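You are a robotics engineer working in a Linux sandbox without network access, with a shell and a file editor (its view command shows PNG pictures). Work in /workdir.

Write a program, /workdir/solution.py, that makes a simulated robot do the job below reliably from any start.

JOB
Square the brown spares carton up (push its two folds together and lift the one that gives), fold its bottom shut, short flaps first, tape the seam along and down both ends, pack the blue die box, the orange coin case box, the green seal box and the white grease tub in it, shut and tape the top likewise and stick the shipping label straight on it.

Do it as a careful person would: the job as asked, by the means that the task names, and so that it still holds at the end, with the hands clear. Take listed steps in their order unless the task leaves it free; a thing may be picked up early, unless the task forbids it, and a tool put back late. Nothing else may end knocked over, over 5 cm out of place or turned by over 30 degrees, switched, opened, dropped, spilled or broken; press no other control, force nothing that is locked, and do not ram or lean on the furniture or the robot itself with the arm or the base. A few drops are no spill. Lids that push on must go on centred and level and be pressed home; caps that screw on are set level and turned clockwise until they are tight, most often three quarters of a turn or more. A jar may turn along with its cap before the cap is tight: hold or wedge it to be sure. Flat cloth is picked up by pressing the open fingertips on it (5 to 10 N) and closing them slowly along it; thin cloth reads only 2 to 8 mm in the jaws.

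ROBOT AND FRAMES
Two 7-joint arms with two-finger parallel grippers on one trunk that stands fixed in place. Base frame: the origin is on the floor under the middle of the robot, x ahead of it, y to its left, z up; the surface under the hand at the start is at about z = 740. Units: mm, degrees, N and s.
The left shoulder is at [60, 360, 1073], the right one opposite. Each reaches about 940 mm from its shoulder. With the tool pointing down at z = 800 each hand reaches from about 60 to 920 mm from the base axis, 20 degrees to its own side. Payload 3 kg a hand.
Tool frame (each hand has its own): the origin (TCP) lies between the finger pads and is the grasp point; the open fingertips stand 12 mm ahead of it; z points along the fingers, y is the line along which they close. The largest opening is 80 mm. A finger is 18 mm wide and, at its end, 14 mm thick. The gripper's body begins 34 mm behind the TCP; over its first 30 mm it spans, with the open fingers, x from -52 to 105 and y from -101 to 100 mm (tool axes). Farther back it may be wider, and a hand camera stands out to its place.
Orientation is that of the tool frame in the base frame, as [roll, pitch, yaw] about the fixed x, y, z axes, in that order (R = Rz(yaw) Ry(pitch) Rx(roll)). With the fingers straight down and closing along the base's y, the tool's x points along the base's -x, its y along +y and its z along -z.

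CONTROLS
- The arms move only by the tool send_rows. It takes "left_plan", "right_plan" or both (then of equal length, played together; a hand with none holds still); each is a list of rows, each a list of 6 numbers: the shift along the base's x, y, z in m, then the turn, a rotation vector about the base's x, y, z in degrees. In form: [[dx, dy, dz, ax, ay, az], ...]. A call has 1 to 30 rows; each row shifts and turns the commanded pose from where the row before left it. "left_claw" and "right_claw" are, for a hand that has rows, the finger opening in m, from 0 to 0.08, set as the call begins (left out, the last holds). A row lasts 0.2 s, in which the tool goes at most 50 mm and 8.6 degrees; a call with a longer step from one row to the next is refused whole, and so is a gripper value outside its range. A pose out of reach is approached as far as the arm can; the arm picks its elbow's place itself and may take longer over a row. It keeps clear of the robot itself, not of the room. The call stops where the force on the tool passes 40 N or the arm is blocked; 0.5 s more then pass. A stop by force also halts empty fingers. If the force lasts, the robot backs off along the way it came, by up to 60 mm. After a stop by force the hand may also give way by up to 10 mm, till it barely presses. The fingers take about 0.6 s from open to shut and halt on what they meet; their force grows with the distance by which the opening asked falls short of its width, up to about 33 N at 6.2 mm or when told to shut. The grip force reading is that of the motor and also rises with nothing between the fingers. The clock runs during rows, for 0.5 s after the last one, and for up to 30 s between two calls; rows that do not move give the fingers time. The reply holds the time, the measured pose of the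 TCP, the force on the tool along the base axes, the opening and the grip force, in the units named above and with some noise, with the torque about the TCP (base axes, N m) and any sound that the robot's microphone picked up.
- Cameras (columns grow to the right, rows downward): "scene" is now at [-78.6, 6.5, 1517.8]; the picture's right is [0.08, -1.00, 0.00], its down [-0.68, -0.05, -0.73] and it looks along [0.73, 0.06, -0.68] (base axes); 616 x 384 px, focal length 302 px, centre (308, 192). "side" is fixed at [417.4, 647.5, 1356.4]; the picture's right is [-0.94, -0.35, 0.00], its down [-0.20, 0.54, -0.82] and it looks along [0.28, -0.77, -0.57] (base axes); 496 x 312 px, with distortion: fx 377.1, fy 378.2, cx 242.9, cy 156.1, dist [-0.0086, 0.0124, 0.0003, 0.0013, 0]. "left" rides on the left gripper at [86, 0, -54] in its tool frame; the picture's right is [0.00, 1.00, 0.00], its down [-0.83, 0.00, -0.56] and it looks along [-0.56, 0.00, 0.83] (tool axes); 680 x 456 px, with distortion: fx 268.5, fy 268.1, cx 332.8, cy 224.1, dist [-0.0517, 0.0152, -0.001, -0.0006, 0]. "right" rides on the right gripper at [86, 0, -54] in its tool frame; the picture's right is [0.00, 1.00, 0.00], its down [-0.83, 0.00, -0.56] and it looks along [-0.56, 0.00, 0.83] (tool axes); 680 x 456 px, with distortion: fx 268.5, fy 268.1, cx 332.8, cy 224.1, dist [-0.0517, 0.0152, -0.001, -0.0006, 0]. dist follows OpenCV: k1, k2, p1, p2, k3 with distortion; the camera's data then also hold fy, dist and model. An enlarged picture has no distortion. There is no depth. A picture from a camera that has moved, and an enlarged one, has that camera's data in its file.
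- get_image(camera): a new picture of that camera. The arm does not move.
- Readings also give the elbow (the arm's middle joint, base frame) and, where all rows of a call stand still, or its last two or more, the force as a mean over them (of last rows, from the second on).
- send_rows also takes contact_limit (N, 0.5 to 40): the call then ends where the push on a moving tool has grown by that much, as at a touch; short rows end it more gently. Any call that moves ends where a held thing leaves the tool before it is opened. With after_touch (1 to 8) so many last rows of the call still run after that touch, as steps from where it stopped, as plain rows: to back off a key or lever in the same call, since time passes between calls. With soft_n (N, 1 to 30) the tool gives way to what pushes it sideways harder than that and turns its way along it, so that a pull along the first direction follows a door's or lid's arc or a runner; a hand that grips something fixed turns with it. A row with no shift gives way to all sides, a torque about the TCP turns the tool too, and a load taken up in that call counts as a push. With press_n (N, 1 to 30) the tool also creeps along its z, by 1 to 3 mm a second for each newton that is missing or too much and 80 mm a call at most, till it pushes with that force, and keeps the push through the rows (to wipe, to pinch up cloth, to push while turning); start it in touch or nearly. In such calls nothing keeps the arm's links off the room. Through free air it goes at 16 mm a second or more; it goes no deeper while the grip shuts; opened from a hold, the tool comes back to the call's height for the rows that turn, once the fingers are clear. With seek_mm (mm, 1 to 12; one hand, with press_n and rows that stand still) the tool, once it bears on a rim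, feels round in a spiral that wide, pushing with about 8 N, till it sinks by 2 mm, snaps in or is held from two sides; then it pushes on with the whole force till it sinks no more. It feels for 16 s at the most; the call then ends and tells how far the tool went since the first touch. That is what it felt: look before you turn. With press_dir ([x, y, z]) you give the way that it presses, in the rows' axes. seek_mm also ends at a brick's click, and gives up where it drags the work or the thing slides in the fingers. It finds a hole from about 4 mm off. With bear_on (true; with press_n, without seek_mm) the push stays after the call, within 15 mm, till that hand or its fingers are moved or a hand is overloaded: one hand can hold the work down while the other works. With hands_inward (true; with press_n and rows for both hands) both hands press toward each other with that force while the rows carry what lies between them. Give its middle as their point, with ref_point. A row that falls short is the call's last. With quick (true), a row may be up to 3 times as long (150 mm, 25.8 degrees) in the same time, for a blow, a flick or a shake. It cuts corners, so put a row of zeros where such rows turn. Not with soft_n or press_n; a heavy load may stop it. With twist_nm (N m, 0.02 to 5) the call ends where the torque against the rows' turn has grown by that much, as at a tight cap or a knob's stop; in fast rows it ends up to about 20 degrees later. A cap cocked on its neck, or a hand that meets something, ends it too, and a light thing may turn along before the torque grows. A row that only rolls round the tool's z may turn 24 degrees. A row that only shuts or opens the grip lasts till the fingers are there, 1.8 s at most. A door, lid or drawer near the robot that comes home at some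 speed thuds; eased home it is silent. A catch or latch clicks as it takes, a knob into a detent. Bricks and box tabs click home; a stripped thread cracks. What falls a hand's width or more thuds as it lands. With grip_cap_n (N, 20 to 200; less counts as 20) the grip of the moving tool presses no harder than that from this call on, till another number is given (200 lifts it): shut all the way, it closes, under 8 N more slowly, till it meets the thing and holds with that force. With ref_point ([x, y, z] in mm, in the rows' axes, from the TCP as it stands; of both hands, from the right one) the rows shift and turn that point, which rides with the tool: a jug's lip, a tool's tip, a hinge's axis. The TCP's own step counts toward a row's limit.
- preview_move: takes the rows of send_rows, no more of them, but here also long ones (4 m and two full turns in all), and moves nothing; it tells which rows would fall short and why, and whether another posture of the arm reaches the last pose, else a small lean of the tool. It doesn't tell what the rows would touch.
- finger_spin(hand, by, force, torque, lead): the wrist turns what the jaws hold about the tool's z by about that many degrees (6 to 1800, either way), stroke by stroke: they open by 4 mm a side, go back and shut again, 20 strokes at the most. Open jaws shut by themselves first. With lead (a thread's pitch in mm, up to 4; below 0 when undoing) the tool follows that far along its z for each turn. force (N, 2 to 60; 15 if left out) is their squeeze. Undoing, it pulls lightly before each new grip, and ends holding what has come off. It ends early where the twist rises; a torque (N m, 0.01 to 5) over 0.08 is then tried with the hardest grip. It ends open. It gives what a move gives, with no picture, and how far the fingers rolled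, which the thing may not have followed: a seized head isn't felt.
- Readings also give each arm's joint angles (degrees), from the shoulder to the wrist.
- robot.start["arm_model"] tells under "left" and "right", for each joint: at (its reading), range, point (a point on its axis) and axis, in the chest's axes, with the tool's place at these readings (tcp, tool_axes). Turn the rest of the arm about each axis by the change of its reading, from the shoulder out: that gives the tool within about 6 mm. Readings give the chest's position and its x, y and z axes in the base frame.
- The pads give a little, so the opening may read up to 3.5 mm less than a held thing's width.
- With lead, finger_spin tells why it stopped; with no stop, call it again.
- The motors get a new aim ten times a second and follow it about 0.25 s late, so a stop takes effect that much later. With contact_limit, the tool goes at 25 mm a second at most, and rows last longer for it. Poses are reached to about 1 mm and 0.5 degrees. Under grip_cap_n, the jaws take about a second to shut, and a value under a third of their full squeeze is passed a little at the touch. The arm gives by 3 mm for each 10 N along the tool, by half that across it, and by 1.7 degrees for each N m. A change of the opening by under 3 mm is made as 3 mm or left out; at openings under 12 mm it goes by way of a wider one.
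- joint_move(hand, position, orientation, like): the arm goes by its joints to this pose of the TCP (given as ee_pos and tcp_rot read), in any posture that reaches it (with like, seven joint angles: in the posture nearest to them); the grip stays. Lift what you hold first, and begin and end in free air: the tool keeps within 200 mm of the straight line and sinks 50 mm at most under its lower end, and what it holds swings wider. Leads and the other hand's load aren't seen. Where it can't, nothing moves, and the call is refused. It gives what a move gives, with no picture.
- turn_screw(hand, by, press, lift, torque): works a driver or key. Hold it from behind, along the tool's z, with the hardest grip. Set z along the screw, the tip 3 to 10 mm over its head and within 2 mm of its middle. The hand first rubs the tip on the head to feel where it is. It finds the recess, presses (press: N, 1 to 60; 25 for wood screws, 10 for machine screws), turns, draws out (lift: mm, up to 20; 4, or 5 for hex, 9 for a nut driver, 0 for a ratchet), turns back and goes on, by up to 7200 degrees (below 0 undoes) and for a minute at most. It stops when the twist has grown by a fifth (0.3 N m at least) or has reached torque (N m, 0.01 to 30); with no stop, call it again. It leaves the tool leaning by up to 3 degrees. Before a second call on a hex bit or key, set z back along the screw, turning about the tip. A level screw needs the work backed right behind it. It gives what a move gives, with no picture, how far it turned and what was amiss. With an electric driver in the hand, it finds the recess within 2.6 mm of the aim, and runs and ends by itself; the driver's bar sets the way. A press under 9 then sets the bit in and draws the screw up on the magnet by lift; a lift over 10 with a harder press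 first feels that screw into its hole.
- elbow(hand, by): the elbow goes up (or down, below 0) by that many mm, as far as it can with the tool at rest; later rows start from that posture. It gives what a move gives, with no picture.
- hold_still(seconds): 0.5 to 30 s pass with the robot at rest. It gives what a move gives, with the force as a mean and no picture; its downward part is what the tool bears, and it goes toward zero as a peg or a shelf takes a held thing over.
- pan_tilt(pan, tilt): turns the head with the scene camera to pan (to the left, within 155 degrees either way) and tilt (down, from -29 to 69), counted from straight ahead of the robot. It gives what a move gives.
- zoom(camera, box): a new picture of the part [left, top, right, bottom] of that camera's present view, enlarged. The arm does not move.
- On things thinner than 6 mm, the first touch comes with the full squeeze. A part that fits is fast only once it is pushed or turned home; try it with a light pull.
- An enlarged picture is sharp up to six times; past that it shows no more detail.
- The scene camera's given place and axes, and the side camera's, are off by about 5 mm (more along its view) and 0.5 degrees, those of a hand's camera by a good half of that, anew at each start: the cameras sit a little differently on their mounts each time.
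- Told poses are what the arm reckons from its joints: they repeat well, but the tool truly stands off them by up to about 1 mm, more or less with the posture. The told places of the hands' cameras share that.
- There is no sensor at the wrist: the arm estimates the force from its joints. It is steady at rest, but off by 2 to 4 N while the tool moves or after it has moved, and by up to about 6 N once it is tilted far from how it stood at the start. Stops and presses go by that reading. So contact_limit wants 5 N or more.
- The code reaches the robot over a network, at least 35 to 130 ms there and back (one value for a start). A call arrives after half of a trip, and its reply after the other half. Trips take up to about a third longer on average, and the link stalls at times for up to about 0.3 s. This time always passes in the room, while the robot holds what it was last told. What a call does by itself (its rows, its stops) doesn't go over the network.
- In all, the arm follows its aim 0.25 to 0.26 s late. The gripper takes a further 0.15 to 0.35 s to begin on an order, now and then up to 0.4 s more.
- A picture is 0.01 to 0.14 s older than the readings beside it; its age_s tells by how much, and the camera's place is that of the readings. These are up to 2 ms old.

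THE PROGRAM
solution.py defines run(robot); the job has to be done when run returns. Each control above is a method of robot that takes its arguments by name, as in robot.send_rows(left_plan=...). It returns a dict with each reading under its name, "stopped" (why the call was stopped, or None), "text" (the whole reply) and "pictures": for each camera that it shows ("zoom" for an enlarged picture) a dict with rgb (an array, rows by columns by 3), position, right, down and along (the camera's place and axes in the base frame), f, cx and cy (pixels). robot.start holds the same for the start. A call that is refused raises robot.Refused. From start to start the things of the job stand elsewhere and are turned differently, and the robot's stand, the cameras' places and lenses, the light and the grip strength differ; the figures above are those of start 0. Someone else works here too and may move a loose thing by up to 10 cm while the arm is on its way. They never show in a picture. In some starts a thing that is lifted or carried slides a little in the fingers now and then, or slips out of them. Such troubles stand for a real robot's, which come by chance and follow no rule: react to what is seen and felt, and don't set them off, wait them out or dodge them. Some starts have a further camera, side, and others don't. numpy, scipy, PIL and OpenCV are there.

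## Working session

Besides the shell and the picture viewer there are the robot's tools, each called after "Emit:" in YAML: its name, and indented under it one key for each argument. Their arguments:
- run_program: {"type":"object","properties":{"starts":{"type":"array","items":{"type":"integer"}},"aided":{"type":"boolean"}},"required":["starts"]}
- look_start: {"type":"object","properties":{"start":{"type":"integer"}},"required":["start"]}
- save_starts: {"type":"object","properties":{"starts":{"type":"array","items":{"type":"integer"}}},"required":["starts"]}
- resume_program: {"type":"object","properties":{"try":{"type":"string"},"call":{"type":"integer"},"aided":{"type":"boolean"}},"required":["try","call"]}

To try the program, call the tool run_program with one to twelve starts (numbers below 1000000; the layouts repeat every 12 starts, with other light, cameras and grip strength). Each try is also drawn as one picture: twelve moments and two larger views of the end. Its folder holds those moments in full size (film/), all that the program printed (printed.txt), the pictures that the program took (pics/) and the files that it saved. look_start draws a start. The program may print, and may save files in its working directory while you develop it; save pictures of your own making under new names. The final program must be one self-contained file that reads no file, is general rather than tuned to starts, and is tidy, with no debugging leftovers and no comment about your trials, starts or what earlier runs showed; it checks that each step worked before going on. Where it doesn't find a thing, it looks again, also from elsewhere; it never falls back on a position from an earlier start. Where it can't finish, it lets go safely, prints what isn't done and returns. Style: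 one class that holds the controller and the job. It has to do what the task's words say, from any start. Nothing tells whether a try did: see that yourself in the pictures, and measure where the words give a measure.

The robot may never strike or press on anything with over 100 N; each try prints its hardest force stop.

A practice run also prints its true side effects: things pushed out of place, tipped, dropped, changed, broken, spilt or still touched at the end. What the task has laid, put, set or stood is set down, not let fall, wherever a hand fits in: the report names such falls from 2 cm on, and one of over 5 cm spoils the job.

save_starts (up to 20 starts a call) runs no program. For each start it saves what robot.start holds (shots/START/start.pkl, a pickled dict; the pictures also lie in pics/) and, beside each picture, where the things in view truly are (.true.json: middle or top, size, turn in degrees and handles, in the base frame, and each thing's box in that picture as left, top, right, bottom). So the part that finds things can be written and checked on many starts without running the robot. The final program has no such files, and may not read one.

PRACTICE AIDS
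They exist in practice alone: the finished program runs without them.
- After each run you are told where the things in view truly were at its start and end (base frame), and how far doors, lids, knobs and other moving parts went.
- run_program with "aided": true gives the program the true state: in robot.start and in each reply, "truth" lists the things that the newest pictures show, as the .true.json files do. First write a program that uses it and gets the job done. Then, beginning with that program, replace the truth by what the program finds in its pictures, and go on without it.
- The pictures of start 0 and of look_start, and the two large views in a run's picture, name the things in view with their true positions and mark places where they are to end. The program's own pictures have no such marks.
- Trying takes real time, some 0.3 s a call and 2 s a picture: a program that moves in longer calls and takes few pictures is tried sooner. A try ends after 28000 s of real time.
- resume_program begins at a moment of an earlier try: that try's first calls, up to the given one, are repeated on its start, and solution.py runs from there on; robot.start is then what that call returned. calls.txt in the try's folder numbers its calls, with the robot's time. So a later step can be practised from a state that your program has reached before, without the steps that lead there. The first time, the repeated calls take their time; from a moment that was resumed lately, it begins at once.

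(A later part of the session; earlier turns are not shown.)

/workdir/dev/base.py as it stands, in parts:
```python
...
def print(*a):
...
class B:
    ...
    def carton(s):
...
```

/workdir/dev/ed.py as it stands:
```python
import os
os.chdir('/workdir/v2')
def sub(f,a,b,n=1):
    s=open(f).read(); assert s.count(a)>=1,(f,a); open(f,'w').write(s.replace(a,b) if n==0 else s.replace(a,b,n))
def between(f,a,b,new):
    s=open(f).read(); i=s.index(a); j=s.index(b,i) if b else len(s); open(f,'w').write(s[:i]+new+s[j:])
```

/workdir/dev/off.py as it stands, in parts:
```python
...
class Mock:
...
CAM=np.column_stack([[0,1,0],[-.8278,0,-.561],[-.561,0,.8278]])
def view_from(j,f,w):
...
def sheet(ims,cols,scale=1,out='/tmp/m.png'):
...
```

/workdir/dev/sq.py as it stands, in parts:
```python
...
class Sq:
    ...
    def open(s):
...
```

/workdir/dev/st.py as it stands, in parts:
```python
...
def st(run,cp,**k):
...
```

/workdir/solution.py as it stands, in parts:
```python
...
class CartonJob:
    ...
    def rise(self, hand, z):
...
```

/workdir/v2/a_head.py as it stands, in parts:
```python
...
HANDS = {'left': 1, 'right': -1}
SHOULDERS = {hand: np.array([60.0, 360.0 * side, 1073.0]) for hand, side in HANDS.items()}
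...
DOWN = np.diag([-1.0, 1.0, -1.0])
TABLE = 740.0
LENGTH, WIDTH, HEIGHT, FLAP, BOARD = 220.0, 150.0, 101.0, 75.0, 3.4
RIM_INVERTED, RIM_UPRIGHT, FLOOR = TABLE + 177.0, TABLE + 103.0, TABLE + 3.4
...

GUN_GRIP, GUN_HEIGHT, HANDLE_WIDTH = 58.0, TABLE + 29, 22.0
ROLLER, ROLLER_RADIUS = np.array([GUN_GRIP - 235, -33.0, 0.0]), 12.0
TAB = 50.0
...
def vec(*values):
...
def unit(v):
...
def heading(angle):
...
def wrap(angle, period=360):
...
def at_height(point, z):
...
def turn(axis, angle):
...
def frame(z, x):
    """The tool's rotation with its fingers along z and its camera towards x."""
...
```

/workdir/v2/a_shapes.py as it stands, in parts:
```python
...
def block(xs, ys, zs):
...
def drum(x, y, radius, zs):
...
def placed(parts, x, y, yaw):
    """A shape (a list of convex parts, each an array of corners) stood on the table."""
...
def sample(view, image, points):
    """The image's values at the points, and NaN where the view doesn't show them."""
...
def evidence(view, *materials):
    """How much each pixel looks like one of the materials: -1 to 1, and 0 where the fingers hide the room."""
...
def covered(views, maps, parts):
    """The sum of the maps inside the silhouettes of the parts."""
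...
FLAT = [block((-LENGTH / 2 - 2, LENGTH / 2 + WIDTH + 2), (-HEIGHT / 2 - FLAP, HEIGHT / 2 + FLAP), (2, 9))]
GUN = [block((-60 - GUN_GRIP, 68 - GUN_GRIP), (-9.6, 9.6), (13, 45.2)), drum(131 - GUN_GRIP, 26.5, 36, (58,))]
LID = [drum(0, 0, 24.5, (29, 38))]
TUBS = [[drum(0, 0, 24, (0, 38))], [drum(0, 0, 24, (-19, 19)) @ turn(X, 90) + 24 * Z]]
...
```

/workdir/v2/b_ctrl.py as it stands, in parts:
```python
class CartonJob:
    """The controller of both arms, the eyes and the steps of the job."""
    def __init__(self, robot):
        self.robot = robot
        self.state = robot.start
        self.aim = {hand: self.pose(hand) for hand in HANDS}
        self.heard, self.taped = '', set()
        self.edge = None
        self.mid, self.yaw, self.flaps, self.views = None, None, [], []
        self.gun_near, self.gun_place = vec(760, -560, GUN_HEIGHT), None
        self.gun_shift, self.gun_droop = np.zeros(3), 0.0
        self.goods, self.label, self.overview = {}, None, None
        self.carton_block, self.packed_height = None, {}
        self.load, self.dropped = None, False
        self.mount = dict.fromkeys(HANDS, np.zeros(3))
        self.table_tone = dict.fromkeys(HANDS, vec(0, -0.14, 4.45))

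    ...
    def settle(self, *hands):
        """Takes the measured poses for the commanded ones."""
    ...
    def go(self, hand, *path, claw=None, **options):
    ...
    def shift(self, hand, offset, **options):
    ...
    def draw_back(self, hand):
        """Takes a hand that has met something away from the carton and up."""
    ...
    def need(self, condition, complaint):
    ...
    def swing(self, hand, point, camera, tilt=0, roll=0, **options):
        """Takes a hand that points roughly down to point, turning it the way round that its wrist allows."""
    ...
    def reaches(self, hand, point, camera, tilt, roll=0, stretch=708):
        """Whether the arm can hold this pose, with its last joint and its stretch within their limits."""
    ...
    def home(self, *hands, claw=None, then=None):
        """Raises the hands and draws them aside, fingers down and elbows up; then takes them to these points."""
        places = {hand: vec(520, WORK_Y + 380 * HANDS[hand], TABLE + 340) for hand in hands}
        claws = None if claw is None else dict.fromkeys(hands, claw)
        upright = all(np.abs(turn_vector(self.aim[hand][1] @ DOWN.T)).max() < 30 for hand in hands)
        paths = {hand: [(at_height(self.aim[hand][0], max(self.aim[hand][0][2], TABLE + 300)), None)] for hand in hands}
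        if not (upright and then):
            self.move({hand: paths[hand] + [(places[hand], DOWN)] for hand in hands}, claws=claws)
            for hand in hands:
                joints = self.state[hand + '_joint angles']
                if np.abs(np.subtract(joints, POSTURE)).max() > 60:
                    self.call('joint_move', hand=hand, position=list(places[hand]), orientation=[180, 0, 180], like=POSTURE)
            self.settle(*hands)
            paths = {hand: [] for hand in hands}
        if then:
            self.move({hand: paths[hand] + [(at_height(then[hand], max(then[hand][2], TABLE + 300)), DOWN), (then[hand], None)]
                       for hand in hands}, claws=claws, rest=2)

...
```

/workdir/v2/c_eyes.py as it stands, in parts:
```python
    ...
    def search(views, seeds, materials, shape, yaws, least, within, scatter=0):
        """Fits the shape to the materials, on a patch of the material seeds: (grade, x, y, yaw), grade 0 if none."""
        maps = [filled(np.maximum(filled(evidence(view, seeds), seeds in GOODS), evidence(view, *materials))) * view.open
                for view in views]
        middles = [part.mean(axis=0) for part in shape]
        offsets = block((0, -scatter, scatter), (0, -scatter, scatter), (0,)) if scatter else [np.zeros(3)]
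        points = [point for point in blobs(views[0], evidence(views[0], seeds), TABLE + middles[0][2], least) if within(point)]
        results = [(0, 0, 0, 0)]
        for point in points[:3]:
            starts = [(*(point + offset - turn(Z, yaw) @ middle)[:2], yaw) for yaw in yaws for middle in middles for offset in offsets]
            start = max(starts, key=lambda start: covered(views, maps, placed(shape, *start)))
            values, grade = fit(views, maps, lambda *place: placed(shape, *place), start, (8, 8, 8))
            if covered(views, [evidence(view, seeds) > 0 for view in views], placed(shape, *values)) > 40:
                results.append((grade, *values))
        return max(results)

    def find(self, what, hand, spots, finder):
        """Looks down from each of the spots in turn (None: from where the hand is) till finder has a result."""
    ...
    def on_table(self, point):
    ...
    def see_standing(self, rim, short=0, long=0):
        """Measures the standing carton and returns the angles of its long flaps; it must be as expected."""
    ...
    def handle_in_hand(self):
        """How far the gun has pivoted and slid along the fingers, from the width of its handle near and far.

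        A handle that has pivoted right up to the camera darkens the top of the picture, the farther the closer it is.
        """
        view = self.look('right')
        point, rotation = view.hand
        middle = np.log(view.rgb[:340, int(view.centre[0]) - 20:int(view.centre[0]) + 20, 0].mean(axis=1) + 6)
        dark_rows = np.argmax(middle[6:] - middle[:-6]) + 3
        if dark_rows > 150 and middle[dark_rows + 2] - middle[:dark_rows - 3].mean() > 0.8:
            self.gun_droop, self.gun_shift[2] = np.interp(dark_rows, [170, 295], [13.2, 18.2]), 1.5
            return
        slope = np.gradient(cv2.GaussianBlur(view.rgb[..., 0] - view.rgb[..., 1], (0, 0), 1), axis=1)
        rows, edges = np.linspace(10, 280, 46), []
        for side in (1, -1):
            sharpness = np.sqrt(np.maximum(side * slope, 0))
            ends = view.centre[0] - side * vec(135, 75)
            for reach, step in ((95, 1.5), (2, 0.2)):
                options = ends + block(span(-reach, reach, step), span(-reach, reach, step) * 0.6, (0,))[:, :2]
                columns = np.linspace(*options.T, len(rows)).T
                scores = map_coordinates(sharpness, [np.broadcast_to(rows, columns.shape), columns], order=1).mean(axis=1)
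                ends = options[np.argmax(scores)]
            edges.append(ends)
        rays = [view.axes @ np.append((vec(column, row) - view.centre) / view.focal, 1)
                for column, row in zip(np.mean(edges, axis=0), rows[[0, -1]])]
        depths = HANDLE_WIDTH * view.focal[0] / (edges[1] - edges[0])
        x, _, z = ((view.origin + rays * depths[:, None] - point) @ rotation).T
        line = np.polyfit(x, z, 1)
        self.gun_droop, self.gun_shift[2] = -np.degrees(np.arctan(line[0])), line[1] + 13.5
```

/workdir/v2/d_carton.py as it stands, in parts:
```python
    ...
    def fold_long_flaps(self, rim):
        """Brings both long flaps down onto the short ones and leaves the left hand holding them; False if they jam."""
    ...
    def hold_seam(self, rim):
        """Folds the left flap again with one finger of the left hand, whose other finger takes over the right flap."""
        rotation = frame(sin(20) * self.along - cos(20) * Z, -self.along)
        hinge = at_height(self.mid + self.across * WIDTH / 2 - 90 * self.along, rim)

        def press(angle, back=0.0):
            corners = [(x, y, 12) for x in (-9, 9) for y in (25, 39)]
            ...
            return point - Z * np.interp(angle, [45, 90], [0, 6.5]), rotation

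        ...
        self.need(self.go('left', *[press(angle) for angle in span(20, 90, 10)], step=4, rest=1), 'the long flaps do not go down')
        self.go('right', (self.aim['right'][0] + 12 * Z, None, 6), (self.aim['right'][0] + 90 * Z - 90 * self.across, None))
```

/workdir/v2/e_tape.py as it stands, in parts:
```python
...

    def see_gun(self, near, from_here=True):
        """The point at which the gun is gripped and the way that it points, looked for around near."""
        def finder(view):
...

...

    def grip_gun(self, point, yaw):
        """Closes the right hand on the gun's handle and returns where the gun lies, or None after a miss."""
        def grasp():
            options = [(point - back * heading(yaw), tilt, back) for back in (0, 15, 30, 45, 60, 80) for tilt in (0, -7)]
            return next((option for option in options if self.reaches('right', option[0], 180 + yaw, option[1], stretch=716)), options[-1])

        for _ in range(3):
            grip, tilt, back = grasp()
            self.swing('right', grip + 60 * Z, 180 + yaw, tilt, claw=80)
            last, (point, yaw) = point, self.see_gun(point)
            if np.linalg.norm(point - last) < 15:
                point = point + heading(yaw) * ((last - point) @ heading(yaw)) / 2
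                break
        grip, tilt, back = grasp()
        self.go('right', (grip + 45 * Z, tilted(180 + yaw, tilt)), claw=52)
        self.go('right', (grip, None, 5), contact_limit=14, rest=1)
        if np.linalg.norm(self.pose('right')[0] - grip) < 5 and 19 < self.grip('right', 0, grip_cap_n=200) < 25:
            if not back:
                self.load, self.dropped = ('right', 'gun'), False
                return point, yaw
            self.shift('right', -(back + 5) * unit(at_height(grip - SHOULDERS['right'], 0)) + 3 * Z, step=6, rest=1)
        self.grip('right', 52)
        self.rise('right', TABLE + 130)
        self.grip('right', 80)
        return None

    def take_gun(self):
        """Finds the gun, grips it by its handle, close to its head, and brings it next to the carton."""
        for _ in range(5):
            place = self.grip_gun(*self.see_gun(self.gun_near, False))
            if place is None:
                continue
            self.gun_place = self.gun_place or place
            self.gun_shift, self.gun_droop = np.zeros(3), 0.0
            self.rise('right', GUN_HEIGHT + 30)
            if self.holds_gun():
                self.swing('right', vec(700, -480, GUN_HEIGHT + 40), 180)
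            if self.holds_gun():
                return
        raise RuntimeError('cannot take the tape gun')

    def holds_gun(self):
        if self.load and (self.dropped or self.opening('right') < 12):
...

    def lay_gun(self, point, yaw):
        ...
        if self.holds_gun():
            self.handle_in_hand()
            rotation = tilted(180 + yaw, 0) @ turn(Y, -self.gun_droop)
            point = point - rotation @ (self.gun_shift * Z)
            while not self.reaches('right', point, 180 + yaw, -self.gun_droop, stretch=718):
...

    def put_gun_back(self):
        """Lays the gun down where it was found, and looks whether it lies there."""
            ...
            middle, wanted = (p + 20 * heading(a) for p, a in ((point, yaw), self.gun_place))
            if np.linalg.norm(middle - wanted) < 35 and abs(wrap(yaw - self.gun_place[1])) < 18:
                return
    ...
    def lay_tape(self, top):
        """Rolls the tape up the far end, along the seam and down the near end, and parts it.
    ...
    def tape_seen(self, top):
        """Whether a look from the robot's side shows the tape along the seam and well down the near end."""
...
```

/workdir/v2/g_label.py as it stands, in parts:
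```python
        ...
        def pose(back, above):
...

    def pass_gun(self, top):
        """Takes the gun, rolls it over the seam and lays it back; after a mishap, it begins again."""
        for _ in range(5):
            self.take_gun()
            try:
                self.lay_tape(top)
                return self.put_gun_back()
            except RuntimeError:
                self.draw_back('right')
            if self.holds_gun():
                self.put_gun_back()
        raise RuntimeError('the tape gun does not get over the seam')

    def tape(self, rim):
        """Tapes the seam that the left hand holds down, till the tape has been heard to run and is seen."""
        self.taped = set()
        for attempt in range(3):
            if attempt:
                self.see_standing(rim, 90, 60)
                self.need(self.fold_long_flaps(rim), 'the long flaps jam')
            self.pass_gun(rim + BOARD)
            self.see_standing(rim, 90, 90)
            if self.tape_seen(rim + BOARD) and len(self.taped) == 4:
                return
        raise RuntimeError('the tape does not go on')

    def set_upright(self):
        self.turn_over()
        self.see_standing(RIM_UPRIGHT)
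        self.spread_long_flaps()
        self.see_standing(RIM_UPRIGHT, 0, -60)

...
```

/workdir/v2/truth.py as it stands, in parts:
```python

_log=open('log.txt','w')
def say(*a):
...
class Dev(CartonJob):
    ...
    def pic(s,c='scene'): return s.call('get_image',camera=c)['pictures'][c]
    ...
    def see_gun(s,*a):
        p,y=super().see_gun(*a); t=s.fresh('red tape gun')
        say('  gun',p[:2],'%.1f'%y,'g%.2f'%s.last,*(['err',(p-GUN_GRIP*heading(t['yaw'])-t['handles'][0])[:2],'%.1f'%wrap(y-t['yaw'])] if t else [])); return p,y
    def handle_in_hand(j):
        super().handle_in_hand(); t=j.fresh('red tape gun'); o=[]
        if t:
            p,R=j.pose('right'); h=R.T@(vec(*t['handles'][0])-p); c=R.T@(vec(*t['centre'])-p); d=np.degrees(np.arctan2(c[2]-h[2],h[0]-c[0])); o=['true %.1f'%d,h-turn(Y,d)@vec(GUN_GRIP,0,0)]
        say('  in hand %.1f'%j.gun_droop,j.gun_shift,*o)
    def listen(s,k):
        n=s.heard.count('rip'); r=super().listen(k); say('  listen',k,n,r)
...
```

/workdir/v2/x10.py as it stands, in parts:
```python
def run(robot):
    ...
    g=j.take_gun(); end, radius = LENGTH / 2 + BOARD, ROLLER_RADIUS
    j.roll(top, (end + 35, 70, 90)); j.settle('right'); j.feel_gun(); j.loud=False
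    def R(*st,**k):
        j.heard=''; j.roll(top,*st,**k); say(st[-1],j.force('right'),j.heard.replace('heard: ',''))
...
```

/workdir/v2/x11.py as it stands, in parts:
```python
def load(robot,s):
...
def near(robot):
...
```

```bash
cd /workdir; dev/lg 070_start29 5 all | sed -n 12,60p; ls runs/070_start29/pics | grep png | tail -8 | tr '\n' ' '
```

```text
#128 285s roll r[ 824 -155 1167] F[-2  1 -5] w22 
  in hand 17.8 [0.  0.  1.5] true 18.3 [-5.8  1.3  1.2]
#130 288s roll r[ 812 -156 1048] F[-1  0 -5] w22 
#131 290s roll r[ 792 -152 1049] F[ 4  0 -4] w22 
#132 293s roll r[ 790 -152 1088] F[ 3  0 -8] w23 rip, rip
  listen far end 2 True
#133 296s roll r[ 783 -149 1121] F[ 0  1 -4] w22 
#134 299s roll r[ 783 -148 1115] w22 rip
#135 300s touch_down l[556 -93 934] e[ 0.7 -1.1  5.6] F[ 0 -2 12] w50 
#136 302s roll r[ 778 -145 1115] w22 
#137 303s roll r[ 777 -145 1115] e[-0.3  0.1  2.7] w22 
#138 308s roll r[ 672 -119 1115] e[0.5 0.  2.6] F[1 2 4] w22 rip, rip, rip
  listen far half 3 True
#139 312s hold_beside_ l[584  91 976] w50 
#140 315s hold_beside_ l[633 -44 934] e[0.1 0.2 8.1] F[-5  0 18] w80 
#142 325s roll r[ 428  -60 1071] w22 rip, riprip, rip, rip
  listen near half 5 True
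#143 331s roll r[ 372  -46 1024] F[ 0  1 -5] w22 
#144 334s roll r[ 386  -50 1021] e[-2.2  0.8 -1. ] F[-6  3 -4] w23 rip
#145 337s roll r[390 -51 979] F[-5  3 -6] w24 rip
  listen near end 1 True
   q right [-12 -17  50 166 152  65 -41]
#146 339s roll r[374 -47 985] F[ 0  1 -6] w24 
#147 342s roll r[ 408  -56 1073] F[-2  2 -5] w22 snap
#148 344s roll r[ 422  -59 1162] F[-3  2 -5] w22 
#149 348s lay_gun r[ 638 -450 1039] F[-1  1 -4] w22 
  in hand 17.9 [-5.7  0.   1.5] true 18.3 [-8.7  0.2  3.5]
#151 350s lay_gun r[ 697 -630  825] F[-1  1 -5] w22 
#152 354s lower r[ 697 -630  770] F[ 0  2 -4] w22 
#153 356s lower r[ 698 -630  770] w52 
#154 357s lay_gun r[ 698 -630  825] w52 
#155 358s swing r[ 658 -630  920] w80 
  gun [ 703.  -628.4] 12.2 g0.95 err [-2.9  1.5] 1.2
#157 363s home l[ 520  270 1080] w80 r[ 521 -490 1080] w80 
#159 370s home l[ 627   71 1002] w80 r[ 627 -298 1002] w80 
  carton [ 648.5 -112.1] -12.6 [] grade 0.88 err u 1.2 v 0.4 yaw 0.4
   carton [630.0, -187.0, 866.0] yaw -13.0 tilt 90 161 | bbf=90 fbf=90 lbf=90 rbf=93? lw=87 rw=87
#162 371s tape_seen l[ 653  188 1002] w80 
#163 373s tape_seen r[ 508 -142 1045] w80 
  cover True [[100.0, 100.0], [100.0, 100.0]]
#165 376s home l[ 520  270 1080] w80 r[ 520 -490 1080] w80 
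== done 376.1
149_right.png 151_right.png 160_right.png 185_right.png 192_right.png 196_left.png 197_right.png 200_right.png 
```

```bash
cd /workdir; cat > dev/flip.py <<'E'
exec(open('/workdir/dev/off.py').read())
j=CartonJob(Mock(0)); d='/workdir/runs/069_start30'; st=pickle.load(open(d+'/cp9.pkl','rb')); j.mount=st['mount']; j.table_tone=st['table_tone']; j.edge=st['edge']
ims=[]
for n,(x,y,yaw) in (('386',(634.5,-467.3,50)),('372',(634.5,-467.3,50)),('377',(634.5,-467.3,50)),('388',(634.5,-467.3,50))):
    v=view_from(j,f'{d}/pics/{n}_right.png',80)
    g=block(np.arange(-130,200,.6),np.arange(-100,100,.6),(57,)); P=placed([g],x,y,yaw)[0]; sh=(len(np.arange(-130,200,.6)),-1)
    im=np.dstack([np.nan_to_num(sample(v,v.rgb[...,c],P)).reshape(sh) for c in range(3)]).transpose(1,0,2)[::-1].clip(0,255).astype(np.uint8).copy()
    ev=np.nan_to_num(sample(v,evidence(v,'tape'),P)).reshape(sh).T[::-1]; er=np.nan_to_num(sample(v,evidence(v,'red'),P)).reshape(sh).T[::-1]
    e=np.dstack([(er>0)*255,(ev>0)*255,ev*0]).astype(np.uint8)
    for a in (im,e):
        for u in range(-100,200,50): a[:,int((u+130)/.6)]=(0,255,255)
        for u in range(-50,100,50): a[int((100-u)/.6)]=(0,255,255)
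    ims+=[im,e]
sheet(ims,2,.8)
E
rm -f /tmp/m.png; python3 dev/flip.py
```

```text
(no output)
```

View /tmp/m.png

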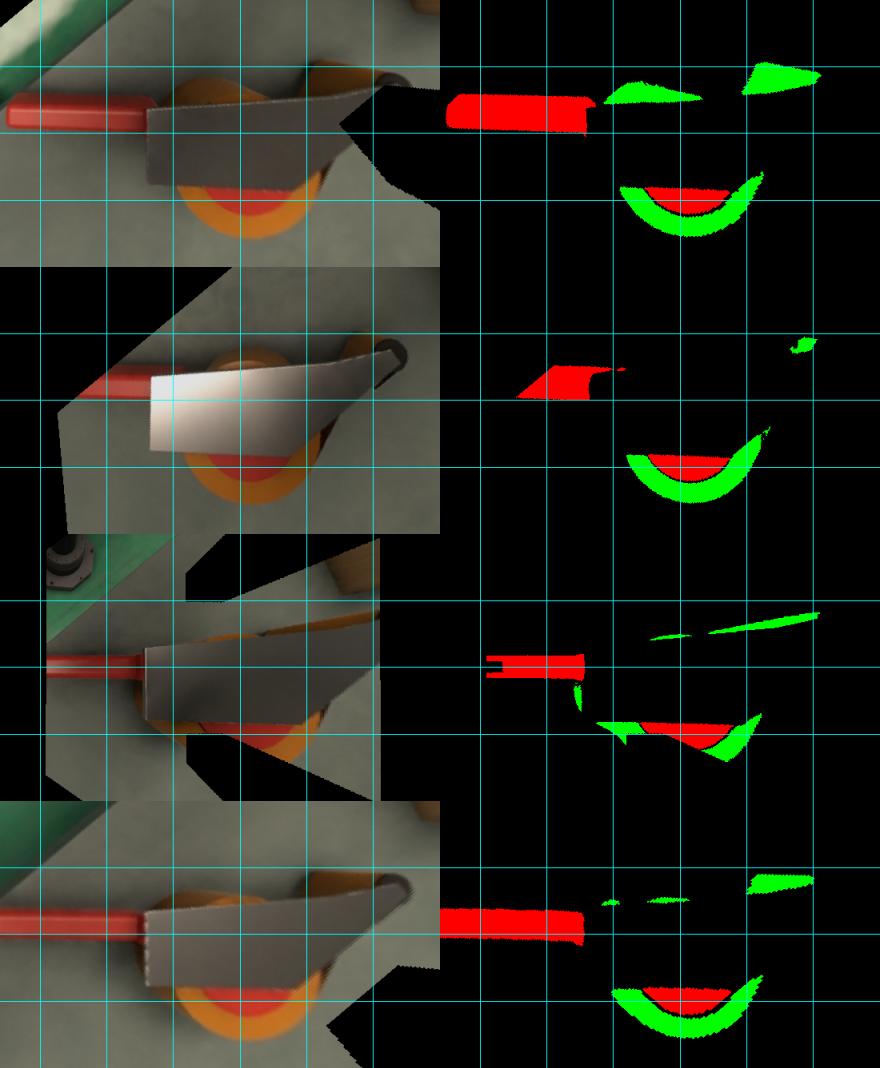

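```bash
cd /workdir; cp -r v2 /tmp/v2_069; python3 - <<'E'
exec(open('/workdir/dev/ed.py').read())
sub('a_shapes.py','''GUN = [block((-60 - GUN_GRIP, 68 - GUN_GRIP), (-9.6, 9.6), (13, 45.2)), drum(131 - GUN_GRIP, 26.5, 36, (58,))]
''','''GUN = [block((-GUN_HANDLE, 10), (-9.6, 9.6), (13, 45.2)), drum(73, 26.5, 36, (58,))]
FLIPPED_GUN = [block((-GUN_HANDLE, -5), (-9.6, 9.6), (13, 45.2)),
               np.array([corner for corner in drum(73, -26.5, 54, (56,)) if corner[1] < -40])]
''')
sub('a_head.py','''GUN_GRIP, GUN_HEIGHT, HANDLE_WIDTH = 58.0, TABLE + 29, 22.0
ROLLER, ROLLER_RADIUS = np.array([GUN_GRIP - 235, -33.0, 0.0]), 12.0''','''GUN_HANDLE, GUN_HEIGHT, HANDLE_WIDTH = 118.0, TABLE + 29, 22.0
ROLLER, ROLLER_RADIUS = np.array([-177.0, -33.0, 0.0]), 12.0''')
sub('truth.py','_log=open','GUN_GRIP=58\n_log=open')
sub('c_eyes.py','''            if covered(views, [evidence(view, seeds) > 0 for view in views], placed(shape, *values)) > 40:
''','''            parts = placed(shape, *values)
            if (covered(views, [evidence(view, seeds) > 0 for view in views], parts) > 40
                    and all(covered(views, maps, [part]) > 40 for part in parts)):
''')
between('e_tape.py','    def see_gun(','    def grip_gun(','''    def gun_in(self, view):
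        """The gun's grip point and heading, and whether it lies on its wrong side; None if the view doesn't show it."""
        for flipped, materials, shape in ((False, ['red'], GUN), (True, ['red', 'tape'], FLIPPED_GUN)):
            grade, x, y, yaw = self.search([view], 'red', materials, shape, range(-180, 180, 6), 600,
                                           lambda point: self.on_table(point + 40 * X) or self.on_table(point - 40 * X))
            self.last = grade
            if grade > 0.65:
                return vec(x, y, GUN_HEIGHT), wrap(yaw), flipped
        return None

    def see_gun(self, near, from_here=True):
        """The point at which the gun is gripped and the way that it points, looked for around near."""
        above = vec(min(near[0] - 40, 720), near[1], TABLE + 180)
        offsets = (0, 0, 0), (-60, -110, 100), (-60, 110, 100), (0, -200, 100)
        spots = [None] * from_here + [above + vec(*offset) for offset in offsets]
        self.gun_near, yaw, self.gun_flipped = self.find('tape gun', 'right', spots, self.gun_in)
        return self.gun_near, yaw

''')
E
cat > dev/guns.py <<'E'
exec(open('/workdir/dev/off.py').read())
import re
from multiprocessing import Pool
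def one(d):
    j=CartonJob(Mock(0)); cps=sorted(glob.glob(d+'/cp*.pkl')); st=pickle.load(open(d+'/cp1.pkl','rb')); j.mount=st['mount']; j.table_tone=st['table_tone']; j.edge=st['edge']
    logged=[[float(x) for x in re.findall(r'-?\d+\.?\d*',l)][:4] for l in open(d+'/log.txt') if l.startswith('  gun ')]
    out=[]
    for f in sorted(glob.glob(d+'/pics/*_right.png'))[1:]:
        c=json.load(open(f[:-4]+'.json')); R=np.column_stack([c['right'],c['down'],c['along']])@CAM.T; p=np.array(c['position'])-R@vec(86,0,-54)
        if p[1]<-330 and R[2,2]<-.95 and p[2]<1030:
            v=view_from(j,f,80); r=j.gun_in(v)
            if r is None: out.append((f[14:],p.round(),None)); continue
            e=min((np.hypot(l[0]-r[0][0],l[1]-r[0][1])+abs(wrap(l[2]-r[1])) for l in logged),default=99)
            if e>4 or r[2] or j.last<.72: out.append((f[14:],p.round(),r[0][:2],round(r[1],1),r[2],round(j.last,2),round(e)))
            else: out.append(None)
    return out
with Pool(4) as P:
    n=0
    for o in P.imap(one,sorted(glob.glob('/workdir/runs/069_start*'))):
        for x in o:
            n+=1
            if x: print(*x)
    print(n)
E
nproc; time python3 dev/guns.py
```

```text
2
069_start24/pics/151_right.png [ 839. -537.  829.] [ 835.7 -536.1] 4.4 False 0.69 4
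069_start24/pics/407_right.png [ 842. -535.  828.] [ 838.  -535.1] 5.2 False 0.7 1
069_start25/pics/444_right.png [ 676. -405.  928.] [ 814.7 -653.1] 9.8 False 0.93 6
069_start25/pics/460_right.png [ 648. -398.  971.] [ 814.6 -652.3] 9.8 False 0.94 6
069_start26/pics/451_right.png [ 814. -627.  827.] [ 812.1 -628.5] 6.9 False 0.67 1
069_start26/pics/476_right.png [ 812. -627.  829.] [ 809.  -629.2] 6.6 False 0.72 0
069_start27/pics/404_right.png [ 629. -405.  928.] None
069_start27/pics/419_right.png [ 606. -398.  971.] None
069_start28/pics/409_right.png [ 634. -406.  927.] [ 724.1 -624.8] 13.1 False 0.94 8
069_start28/pics/425_right.png [ 608. -398.  971.] [ 725.  -625.6] 11.5 False 0.94 6
069_start29/pics/226_right.png [ 699. -627.  828.] [ 696.6 -630.1] 11.8 False 0.72 0
069_start29/pics/250_right.png [ 700. -629.  829.] [ 697.2 -630.2] 11.4 False 0.7 0
069_start30/pics/372_right.png [ 691. -372.  919.] [ 621.7 -476.5] 48.2 True 0.81 17
069_start30/pics/374_right.png [ 536. -570.  828.] None
069_start30/pics/377_right.png [ 634. -467.  827.] [ 629.2 -475.1] 48.9 True 0.89 10
069_start30/pics/379_right.png [ 550. -568.  828.] None
069_start30/pics/386_right.png [ 595. -467.  921.] [ 627.4 -474.3] 47.6 True 0.84 12
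069_start30/pics/388_right.png [ 535. -578. 1020.] [ 626.1 -476.8] 48.9 True 0.88 13
069_start30/pics/390_right.png [ 535. -358. 1021.] [ 626.6 -472.8] 47.3 True 0.82 12
134
real	0m20.364s
user	0m38.501s
sys	0m0.607s
```

```bash
cd /workdir; python3 - <<'E'
exec(open('/workdir/dev/ed.py').read())
sub('e_tape.py','if grade > 0.65:','if grade > 0.6:')
between('e_tape.py','    def grip_gun(','    def holds_gun(','''    def grip_gun(self, point, yaw):
        """Closes the right hand on the gun's handle and returns where the gun lies, or None after a miss.

        A gun that lies too far off is taken by the end of its handle and drawn nearer.
        """
        def grasp():
            backs = (26, 45, 60, 80) if self.gun_flipped else (0, 15, 30, 45, 60, 80)
            options = [(point - back * heading(yaw) + 3 * self.gun_flipped * Z, tilt, back - backs[0])
                       for back in backs for tilt in (0, -7)]
            return next((option for option in options if self.reaches('right', option[0], 180 + yaw, option[1], stretch=716)),
                        options[-1])

        for _ in range(3):
            grip, tilt, back = grasp()
            self.swing('right', grip + 60 * Z, 180 + yaw, tilt, claw=80)
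            last, (point, yaw) = point, self.see_gun(point)
            if np.linalg.norm(point - last) < 15:
                point = point + heading(yaw) * ((last - point) @ heading(yaw)) / 2
                break
        else:
            return None
        grip, tilt, back = grasp()
        self.swing('right', grip + 45 * Z, 180 + yaw, tilt, claw=52)
        self.go('right', (grip, None, 5), contact_limit=14, rest=1)
        if np.linalg.norm(self.pose('right')[0] - grip) < 5 and 19 < self.grip('right', 0, grip_cap_n=200) < 25:
            if not back:
                self.load, self.dropped = ('right', 'gun'), False
                return point, yaw
            self.shift('right', -(back + 5) * unit(at_height(grip - SHOULDERS['right'], 0)) + 3 * Z, step=6, rest=1)
        self.grip('right', 52)
        self.rise('right', TABLE + 130)
        self.grip('right', 80)
        return None

    def take_gun(self):
        """Finds the gun, grips it by its handle, close to its head, and brings it next to the carton."""
        for _ in range(6):
            place = self.see_gun(self.gun_near, False)
            if self.gun_flipped:
                self.home('left')
            place = self.grip_gun(*place)
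            if place is None:
                continue
            self.gun_place = self.gun_place or place
            self.gun_shift, self.gun_droop = np.zeros(3), 0.0
            self.rise('right', GUN_HEIGHT + 30)
            if self.holds_gun():
                self.swing('right', vec(700, -480, GUN_HEIGHT + 40), 180)
            if self.holds_gun() and self.gun_flipped:
                self.turn_gun_over()
            if self.holds_gun():
                return
        raise RuntimeError('cannot take the tape gun')

    def turn_gun_over(self):
        """Hangs the gun from the left hand, which turns it half round by the end of its handle, and takes it back."""
        facing, grip = 60, vec(600, 0, TABLE + 415)
        level, back, end = frame(heading(facing), Z), -heading(facing), grip + (GUN_HANDLE - 13) * Z
        aside = grip + vec(60, -330, 0), level
        self.home('left')
        self.swing('left', end + vec(0, 220, 45), facing, claw=50)
        self.go('right', (vec(700, -450, TABLE + 300), DOWN), aside, rest=2)
        if self.holds_gun() and self.handle_in_hand():
            tool = level @ turn(Y, -self.gun_droop)
            if self.go('right', (grip + 22 * Z - tool @ self.gun_shift, tool), rest=2):
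                self.go('left', (end + 45 * Z, None), rest=1)
                if self.go('left', (end, None, 5), contact_limit=10, rest=1) and self.grip('left', 0) > 15:
                    self.grip('right', 52)
                    self.shift('right', 130 * back, step=20)
                    self.swing('left', end, facing + 180)
                    self.go('right', (grip + 50 * back, level), (grip + 2 * back, None, 6), rest=1)
                    self.grip('right', 0)
                    self.gun_shift, self.gun_droop, self.gun_flipped = np.zeros(3), 0.0, False
                self.grip('left', 50)
                self.go('left', (end + 45 * Z, None, 15), (end + vec(0, 220, 45), None))
            self.go('right', aside)
        self.home('left')

''')
sub('c_eyes.py','''            self.gun_droop, self.gun_shift[2] = np.interp(dark_rows, [170, 295], [13.2, 18.2]), 1.5
            return
''','''            self.gun_droop, self.gun_shift[2] = np.interp(dark_rows, [170, 295], [13.2, 18.2]), 1.5
            return True
''')
sub('c_eyes.py','''        self.gun_droop, self.gun_shift[2] = -np.degrees(np.arctan(line[0])), line[1] + 13.5''','''        droop, depth = -np.degrees(np.arctan(line[0])), line[1] + 13.5
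        sound = -10 < droop < 20 and abs(depth) < 14
        self.gun_droop, self.gun_shift[2] = (droop, depth) if sound else (15, 0)
        return sound''')
sub('c_eyes.py','''        """How far the gun has pivoted and slid along the fingers, from the width of its handle near and far.
''','''        """Measures how far the gun has pivoted and slid along the fingers; False if its handle is not where it should be.
''')
sub('e_tape.py','''        self.handle_in_hand()
        self.need(-6 < self.gun_droop < 20 and abs(self.gun_shift[2]) < 12, 'the tape gun sits badly in the hand')
''','''        self.need(self.handle_in_hand(), 'the tape gun sits badly in the hand')
''')
sub('e_tape.py','''abs(wrap(yaw - self.gun_place[1])) < 18:''','''abs(wrap(yaw - self.gun_place[1])) < 18 and not self.gun_flipped:''')
sub('truth.py','''        super().handle_in_hand(); t=''','''        r=super().handle_in_hand(); t=''')
sub('truth.py','''j.gun_shift,*o)
''','''j.gun_shift,*o); return r
''')
sub('truth.py',''''g%.2f'%s.last,*(['err',(p-GUN''',''''g%.2f'%s.last+' FLIPPED'*s.gun_flipped,*(['err',(p-GUN''')
sub('b_ctrl.py','''        self.gun_shift, self.gun_droop = np.zeros(3), 0.0
''','''        self.gun_shift, self.gun_droop, self.gun_flipped = np.zeros(3), 0.0, False
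''')
sub('b_ctrl.py','''        self.heard, self.taped = '', set()
''','''        self.heard, self.taped, self.seam_held = '', set(), False
''')
sub('b_ctrl.py','''        claws = None if claw is None else dict.fromkeys(hands, claw)
''','''        claws = None if claw is None else dict.fromkeys(hands, claw)
        self.seam_held = self.seam_held and 'left' not in hands
''')
sub('d_carton.py','''        self.go('right', (self.aim['right'][0] + 12 * Z, None, 6), (self.aim['right'][0] + 90 * Z - 90 * self.across, None))
''','''        self.go('right', (self.aim['right'][0] + 12 * Z, None, 6), (self.aim['right'][0] + 90 * Z - 90 * self.across, None))
        self.seam_held = True
''')
between('g_label.py','    def pass_gun(','    def set_upright(','''    def pass_gun(self, top):
        """Takes the gun, rolls it over the seam and lays it back; after a mishap, it begins again."""
        for _ in range(5):
            self.take_gun()
            try:
                if self.seam_held:
                    self.lay_tape(top)
                break
            except RuntimeError:
                self.draw_back('right')
            if self.holds_gun():
                self.put_gun_back()
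        else:
            raise RuntimeError('the tape gun does not get over the seam')
        self.put_gun_back()

    def tape(self, rim):
        """Tapes the seam that the left hand holds down, till the tape has been heard to run and is seen."""
        self.taped = set()
        for _ in range(4):
            if not self.seam_held:
                self.see_standing(rim, 90, 60)
                self.need(self.fold_long_flaps(rim), 'the long flaps jam')
            self.pass_gun(rim + BOARD)
            if len(self.taped) == 4:
                self.see_standing(rim, 90, 90)
                if self.tape_seen(rim + BOARD):
                    return
        raise RuntimeError('the tape does not go on')

''')
E
cat > v2/x13.py <<'E'
def run(robot):
    j=Dev(robot); vars(j).update(pickle.loads(base64.b64decode(STATE))); j.n=0
    for h in HANDS: j.settle(h)
    j.seam_held=True; j.gun_near=vec(730,-372,769)
    try: j.tape(RIM_UPRIGHT); j.home(*HANDS); say('== done')
    except Exception: say(traceback.format_exc()[-700:])
    j.pic()
E
cat dev/st.py; cat v2/x12.py | head -20
```

```text
import pickle,base64,sys
def st(run,cp,**k):
    d=pickle.load(open(f'/workdir/runs/{run}/cp{cp}.pkl','rb')); d.update(k); return base64.b64encode(pickle.dumps(d)).decode()

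def run(robot):
    j=Dev(robot); j.loud=False
    try:
        j.survey()
        for c,y in (('green',480),('blue',380)):
            j.shift_goods('left',c,vec(j.edge+85,y,TABLE)); g=j.goods[c]
            cam=180+wrap(g.yaw-180,180) if c=='blue' else 270+wrap(g.yaw-270,180)
            p=g.point+(g.size[2]-10)*Z-18*heading(cam)
            j.swing('left',p+90*Z,cam,45,claw=80); j.go('left',(p,None,15)); j.grip('left',0); j.rise('left',TABLE+110)
            j.swing('left',j.aim['left'][0],cam,-45); say('on end?'); j.lower('left',at_height(p,TABLE+g.size[0]/2+18),80); j.rise('left',TABLE+150)
            g.flat=False; j.swing('left',j.aim['left'][0],180); j.see_goods(c)
            j.loud=True
            for _ in range(3):
                if j.packing_grasp(c,j.goods[c]): break
                say(j.shift_goods('left',c,vec(j.edge+85,y,TABLE)))
            j.loud=False
    except Exception: say(traceback.format_exc()[-700:])
```

```bash
cd /workdir; python3 - <<'E'
exec(open('/workdir/dev/st.py').read())
s=open('/workdir/v2/x13.py').read().replace("    for h in HANDS: j.settle(h)\n","    j.settle('right')\n")
open('/workdir/v2/x13.py','w').write('STATE=%r\n'%st('069_start30',9)+s)
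E
v2/mk x13.py
```

```text
(no output)
```

Emit:
resume_program:
  try: "069_start30"
  call: 320
  aided: true

```text
start 30: the program ran to its end; ended at 930 s after 97 calls; force stops 0; side effects: none; picture: runs/071_start30/film.png
truly, at the start (base frame, mm): brown spares carton middle [740.0, -195.0, 742.0], turned -90.0 degrees; blue die box middle [631.0, 43.0, 760.0], turned 98.0 degrees; brown spares carton inside top [695.0, -195.0, 818.0], turned -90.0 degrees; orange coin case box middle [756.0, 55.0, 757.0], turned -59.0 degrees; green seal box middle [618.0, 190.0, 752.0], turned 16.0 degrees; white grease tub middle [783.0, -30.0, 759.0], turned 105.0 degrees; shipping label middle [845.0, 90.0, 815.0], turned -90.0 degrees; brown spares carton back bottom flap middle [651.0, -345.0, 751.0], turned to 0.0 degrees (shut 90.0, open 0.0); brown spares carton right bottom flap middle [655.0, -380.0, 744.0], turned to -0.0 degrees (shut 90.0, open 0.0); brown spares carton front bottom flap middle [651.0, -195.0, 742.0], turned to 0.0 degrees (shut 90.0, open 0.0); brown spares carton left bottom flap middle [655.0, -160.0, 748.0], turned to 0.0 degrees (shut 90.0, open 0.0); brown spares carton back wall middle [740.0, -345.0, 751.0], turned to 178.0 degrees (shut 90.0, open 0.0); brown spares carton right wall middle [740.0, -380.0, 744.0], turned to 2.0 degrees (shut 90.0, open 0.0); brown spares carton left wall middle [740.0, -160.0, 748.0], turned to 2.0 degrees (shut 90.0, open 0.0); brown spares carton back top flap middle [829.0, -345.0, 751.0], turned to 0.0 degrees (shut 90.0, open 0.0); brown spares carton front top flap middle [829.0, -195.0, 742.0], turned to 0.0 degrees (shut 90.0, open 0.0)
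truly, at the end (base frame, mm): brown spares carton middle [631.0, -183.0, 792.0], turned 167.0 degrees; blue die box middle [638.0, -152.0, 765.0], turned 167.0 degrees; brown spares carton inside top [649.0, -109.0, 748.0], turned 167.0 degrees; green seal box middle [652.0, -84.0, 791.0], turned 77.0 degrees; white grease tub middle [638.0, -153.0, 804.0], turned -90.0 degrees; shipping label middle [845.0, 90.0, 815.0], turned -90.0 degrees; red tape gun middle [753.0, -609.0, 769.0], turned 10.0 degrees; brown spares carton back top flap middle [652.0, -70.0, 843.0], turned to 90.3 degrees (shut 90.0, open 0.0); brown spares carton front top flap middle [640.0, -146.0, 843.0], turned to 90.3 degrees (shut 90.0, open 0.0); brown spares carton right top flap middle [574.0, -90.0, 839.0], turned to 90.0 degrees (shut 90.0, open 0.0); brown spares carton back wall middle [660.0, -32.0, 792.0], turned to 92.5 degrees (shut 90.0, open 0.0)
truly, parts that move: brown spares carton back bottom flap turns from 90 (shut) to 0 (open) degrees: 0 at the start, 0 to 90.3 on the way, 90 at the end; brown spares carton right bottom flap turns from 90 (shut) to 0 (open) degrees: -0 at the start, -0 to 156.3 on the way, 89.7 at the end; brown spares carton front bottom flap turns from 90 (shut) to 0 (open) degrees: 0 at the start, 0 to 90.3 on the way, 90 at the end; brown spares carton left bottom flap turns from 90 (shut) to 0 (open) degrees: 0 at the start, 0 to 150.3 on the way, 89.7 at the end; brown spares carton back wall turns from 90 (shut) to 0 (open) degrees: 178 at the start, 46.5 to 178 on the way, 92.5 at the end; brown spares carton right wall turns from 90 (shut) to 0 (open) degrees: 2 at the start, 2 to 133.5 on the way, 87.5 at the end; brown spares carton left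 wall turns from 90 (shut) to 0 (open) degrees: 2 at the start, 2 to 133.5 on the way, 87.5 at the end; brown spares carton back top flap turns from 90 (shut) to 0 (open) degrees: 0 at the start, -129.4 to 90.3 on the way, 90.3 at the end
```

```bash
cd /workdir; head -58 runs/071_start30/log.txt | cut -c1-130; grep -v '^#' runs/071_start30/log.txt | tail -14 | cut -c1-130
```

```text
#1 706s swing r[ 690 -372  921] w80 
  gun [ 622.7 -475.2] 48.4 g0.81 FLIPPED err [-4.5  1.4] -1.6
#3 710s home l[ 522  272 1084] e[1.9 2.2 4.3] w50 
#4 713s swing r[ 606 -495  832] w80 
  gun [ 626.4 -478. ] 48.9 g0.78 FLIPPED err [-0.9 -1.4] -1.1
#6 714s swing r[ 609 -498  817] w52 
#7 717s grip_gun r[ 610 -498  772] w52 
#8 718s grip_gun r[ 610 -498  772] w22 
#9 720s rise r[ 609 -498  799] F[ 1 -2 -4] w22 
#10 723s swing r[ 700 -480  809] w22 
#11 724s home l[ 520  270 1080] w50 
#12 728s swing l[ 600  219 1305] w50 
#13 734s turn_gun_ove r[ 661 -329 1155] F[-1 -2 -5] w22 
  in hand -3.3 [0.  0.  9.5] true -2.4 [-25.7  -0.4   9.6]
#15 737s turn_gun_ove r[ 596   -8 1176] F[-3 -3 -5] w22 
#16 739s turn_gun_ove l[ 600   -1 1306] w50 
#17 741s turn_gun_ove l[ 600   -1 1260] w50 
#18 743s turn_gun_ove l[ 600    0 1260] w22 
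#19 745s turn_gun_ove r[ 596   -8 1177] F[-4 -3 -1] w52 
#20 747s turn_gun_ove r[ 531 -120 1176] w52 
#21 754s swing l[ 600   -1 1260] w22 
#22 756s turn_gun_ove r[ 600   -1 1155] w52 
#23 758s turn_gun_ove r[ 600   -1 1155] w22 
#24 761s turn_gun_ove l[ 600   -1 1260] w50 
#25 763s turn_gun_ove l[ 600  219 1305] w50 
#26 766s turn_gun_ove r[ 661 -328 1156] w22 
#27 768s home l[ 520  268 1080] w50 
#28 773s lay_gun r[ 640 -449 1040] w22 
  in hand -0.3 [ 0.  0. -2.] true 0.1 [-4.6  0.4 -3.2]
#30 776s lay_gun r[ 716 -630  822] w22 
#31 780s lower r[ 716 -630  766] e[1.1 0.5 2.5] w22 
#32 782s lower r[ 715 -630  763] w52 
#33 783s lay_gun r[ 715 -631  821] w52 
#34 785s swing r[ 675 -630  920] w80 
  gun [ 717.1 -628.4] 10.2 g0.93 err [-4.   0.5] 0.2
#36 789s home l[628  80 928] w80 r[ 628 -290  928] w80 
  carton [ 646.9 -107.9] -13.6 [37.7 82.1 -2. ] grade 0.85 err u -2.8 v 0.0 yaw 0.4
   carton [631.0, -183.0, 792.0] yaw 166.0 tilt 90 38 | bbf=90 fbf=90 lbf=90? rbf=90? btf=38 ftf=38 ltf=92 rtf=89 lw=88 rw=88
#39 794s fold_long_fl l[694  -1 901] w60 r[ 670 -230  902] w60 
#40 795s fold_long_fl l[689 -23 902] w60 r[ 675 -209  902] w60 
#41 798s fold_long_fl l[680 -58 895] w60 r[ 684 -173  896] w60 
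#42 803s fold_long_fl l[675 -80 862] e[1.6 1.8 2.4] F[0 3 4] w60 r[ 689 -152  862] e[ 1.1 -1.4  2.2] F[ 0 -5  4] w60 
#43 806s fold_long_fl l[689 -21 959] w60 
#44 810s hold_seam l[568 -38 902] w50 
#45 815s hold_seam l[556 -84 859] e[1.  2.  4.7] F[ 0  3 10] w50 
#46 817s hold_seam r[ 668 -239  951] w60 
#47 820s swing r[ 678 -628  920] F[1 1 4] w80 
  gun [ 716.7 -628.8] 10.2 g0.93
#49 822s swing r[ 719 -629  830] e[2.4 0.2 0.8] w80 
  gun [ 712.4 -630.1] 9.9 g0.93 err [-8.7 -1.2] -0.1
#51 823s swing r[ 717 -630  815] e[2.1 0.1 0.6] w52 
#52 826s grip_gun r[ 716 -630  770] F[-1 -1  4] w52 
#53 828s grip_gun r[ 717 -630  770] e[ 2.2 -0.1  1. ] w22 
#54 829s rise r[ 717 -629  799] e[2.1 0.6 0.3] w22 
#55 831s swing r[ 702 -480  809] w22 
#56 833s lay_tape r[ 701 -450 1000] w22 
#57 837s roll r[ 825 -151 1094] w22 
  in hand 0.0 [0. 0. 2.] true -0.1 [-3.6 -0.3  2. ]
  gun [ 716.7 -628.8] 10.2 g0.93
  gun [ 712.4 -630.1] 9.9 g0.93 err [-8.7 -1.2] -0.1
  in hand 0.0 [0. 0. 2.] true -0.1 [-3.6 -0.3  2. ]
  listen far end 1 True
  listen far half 3 True
  listen near half 5 True
  listen near end 2 True
   q right [-32  24  51 155 118  70 -64]
  in hand 4.9 [-0.9  0.   2.4] true 4.6 [-4.9  0.7  2. ]
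  gun [ 716.3 -632.1] 10.5 g0.92
  carton [ 647.1 -107.2] -12.5 [] grade 0.94 err u -1.4 v 0.8 yaw 0.5
   carton [631.0, -183.0, 792.0] yaw 167.0 tilt 90 92 | bbf=90 fbf=90 lbf=90? rbf=90? btf=90 ftf=90 ltf=92 rtf=90 lw=88 rw=88
  cover True [[98.0, 100.0], [100.0, 100.0]]
== done
```

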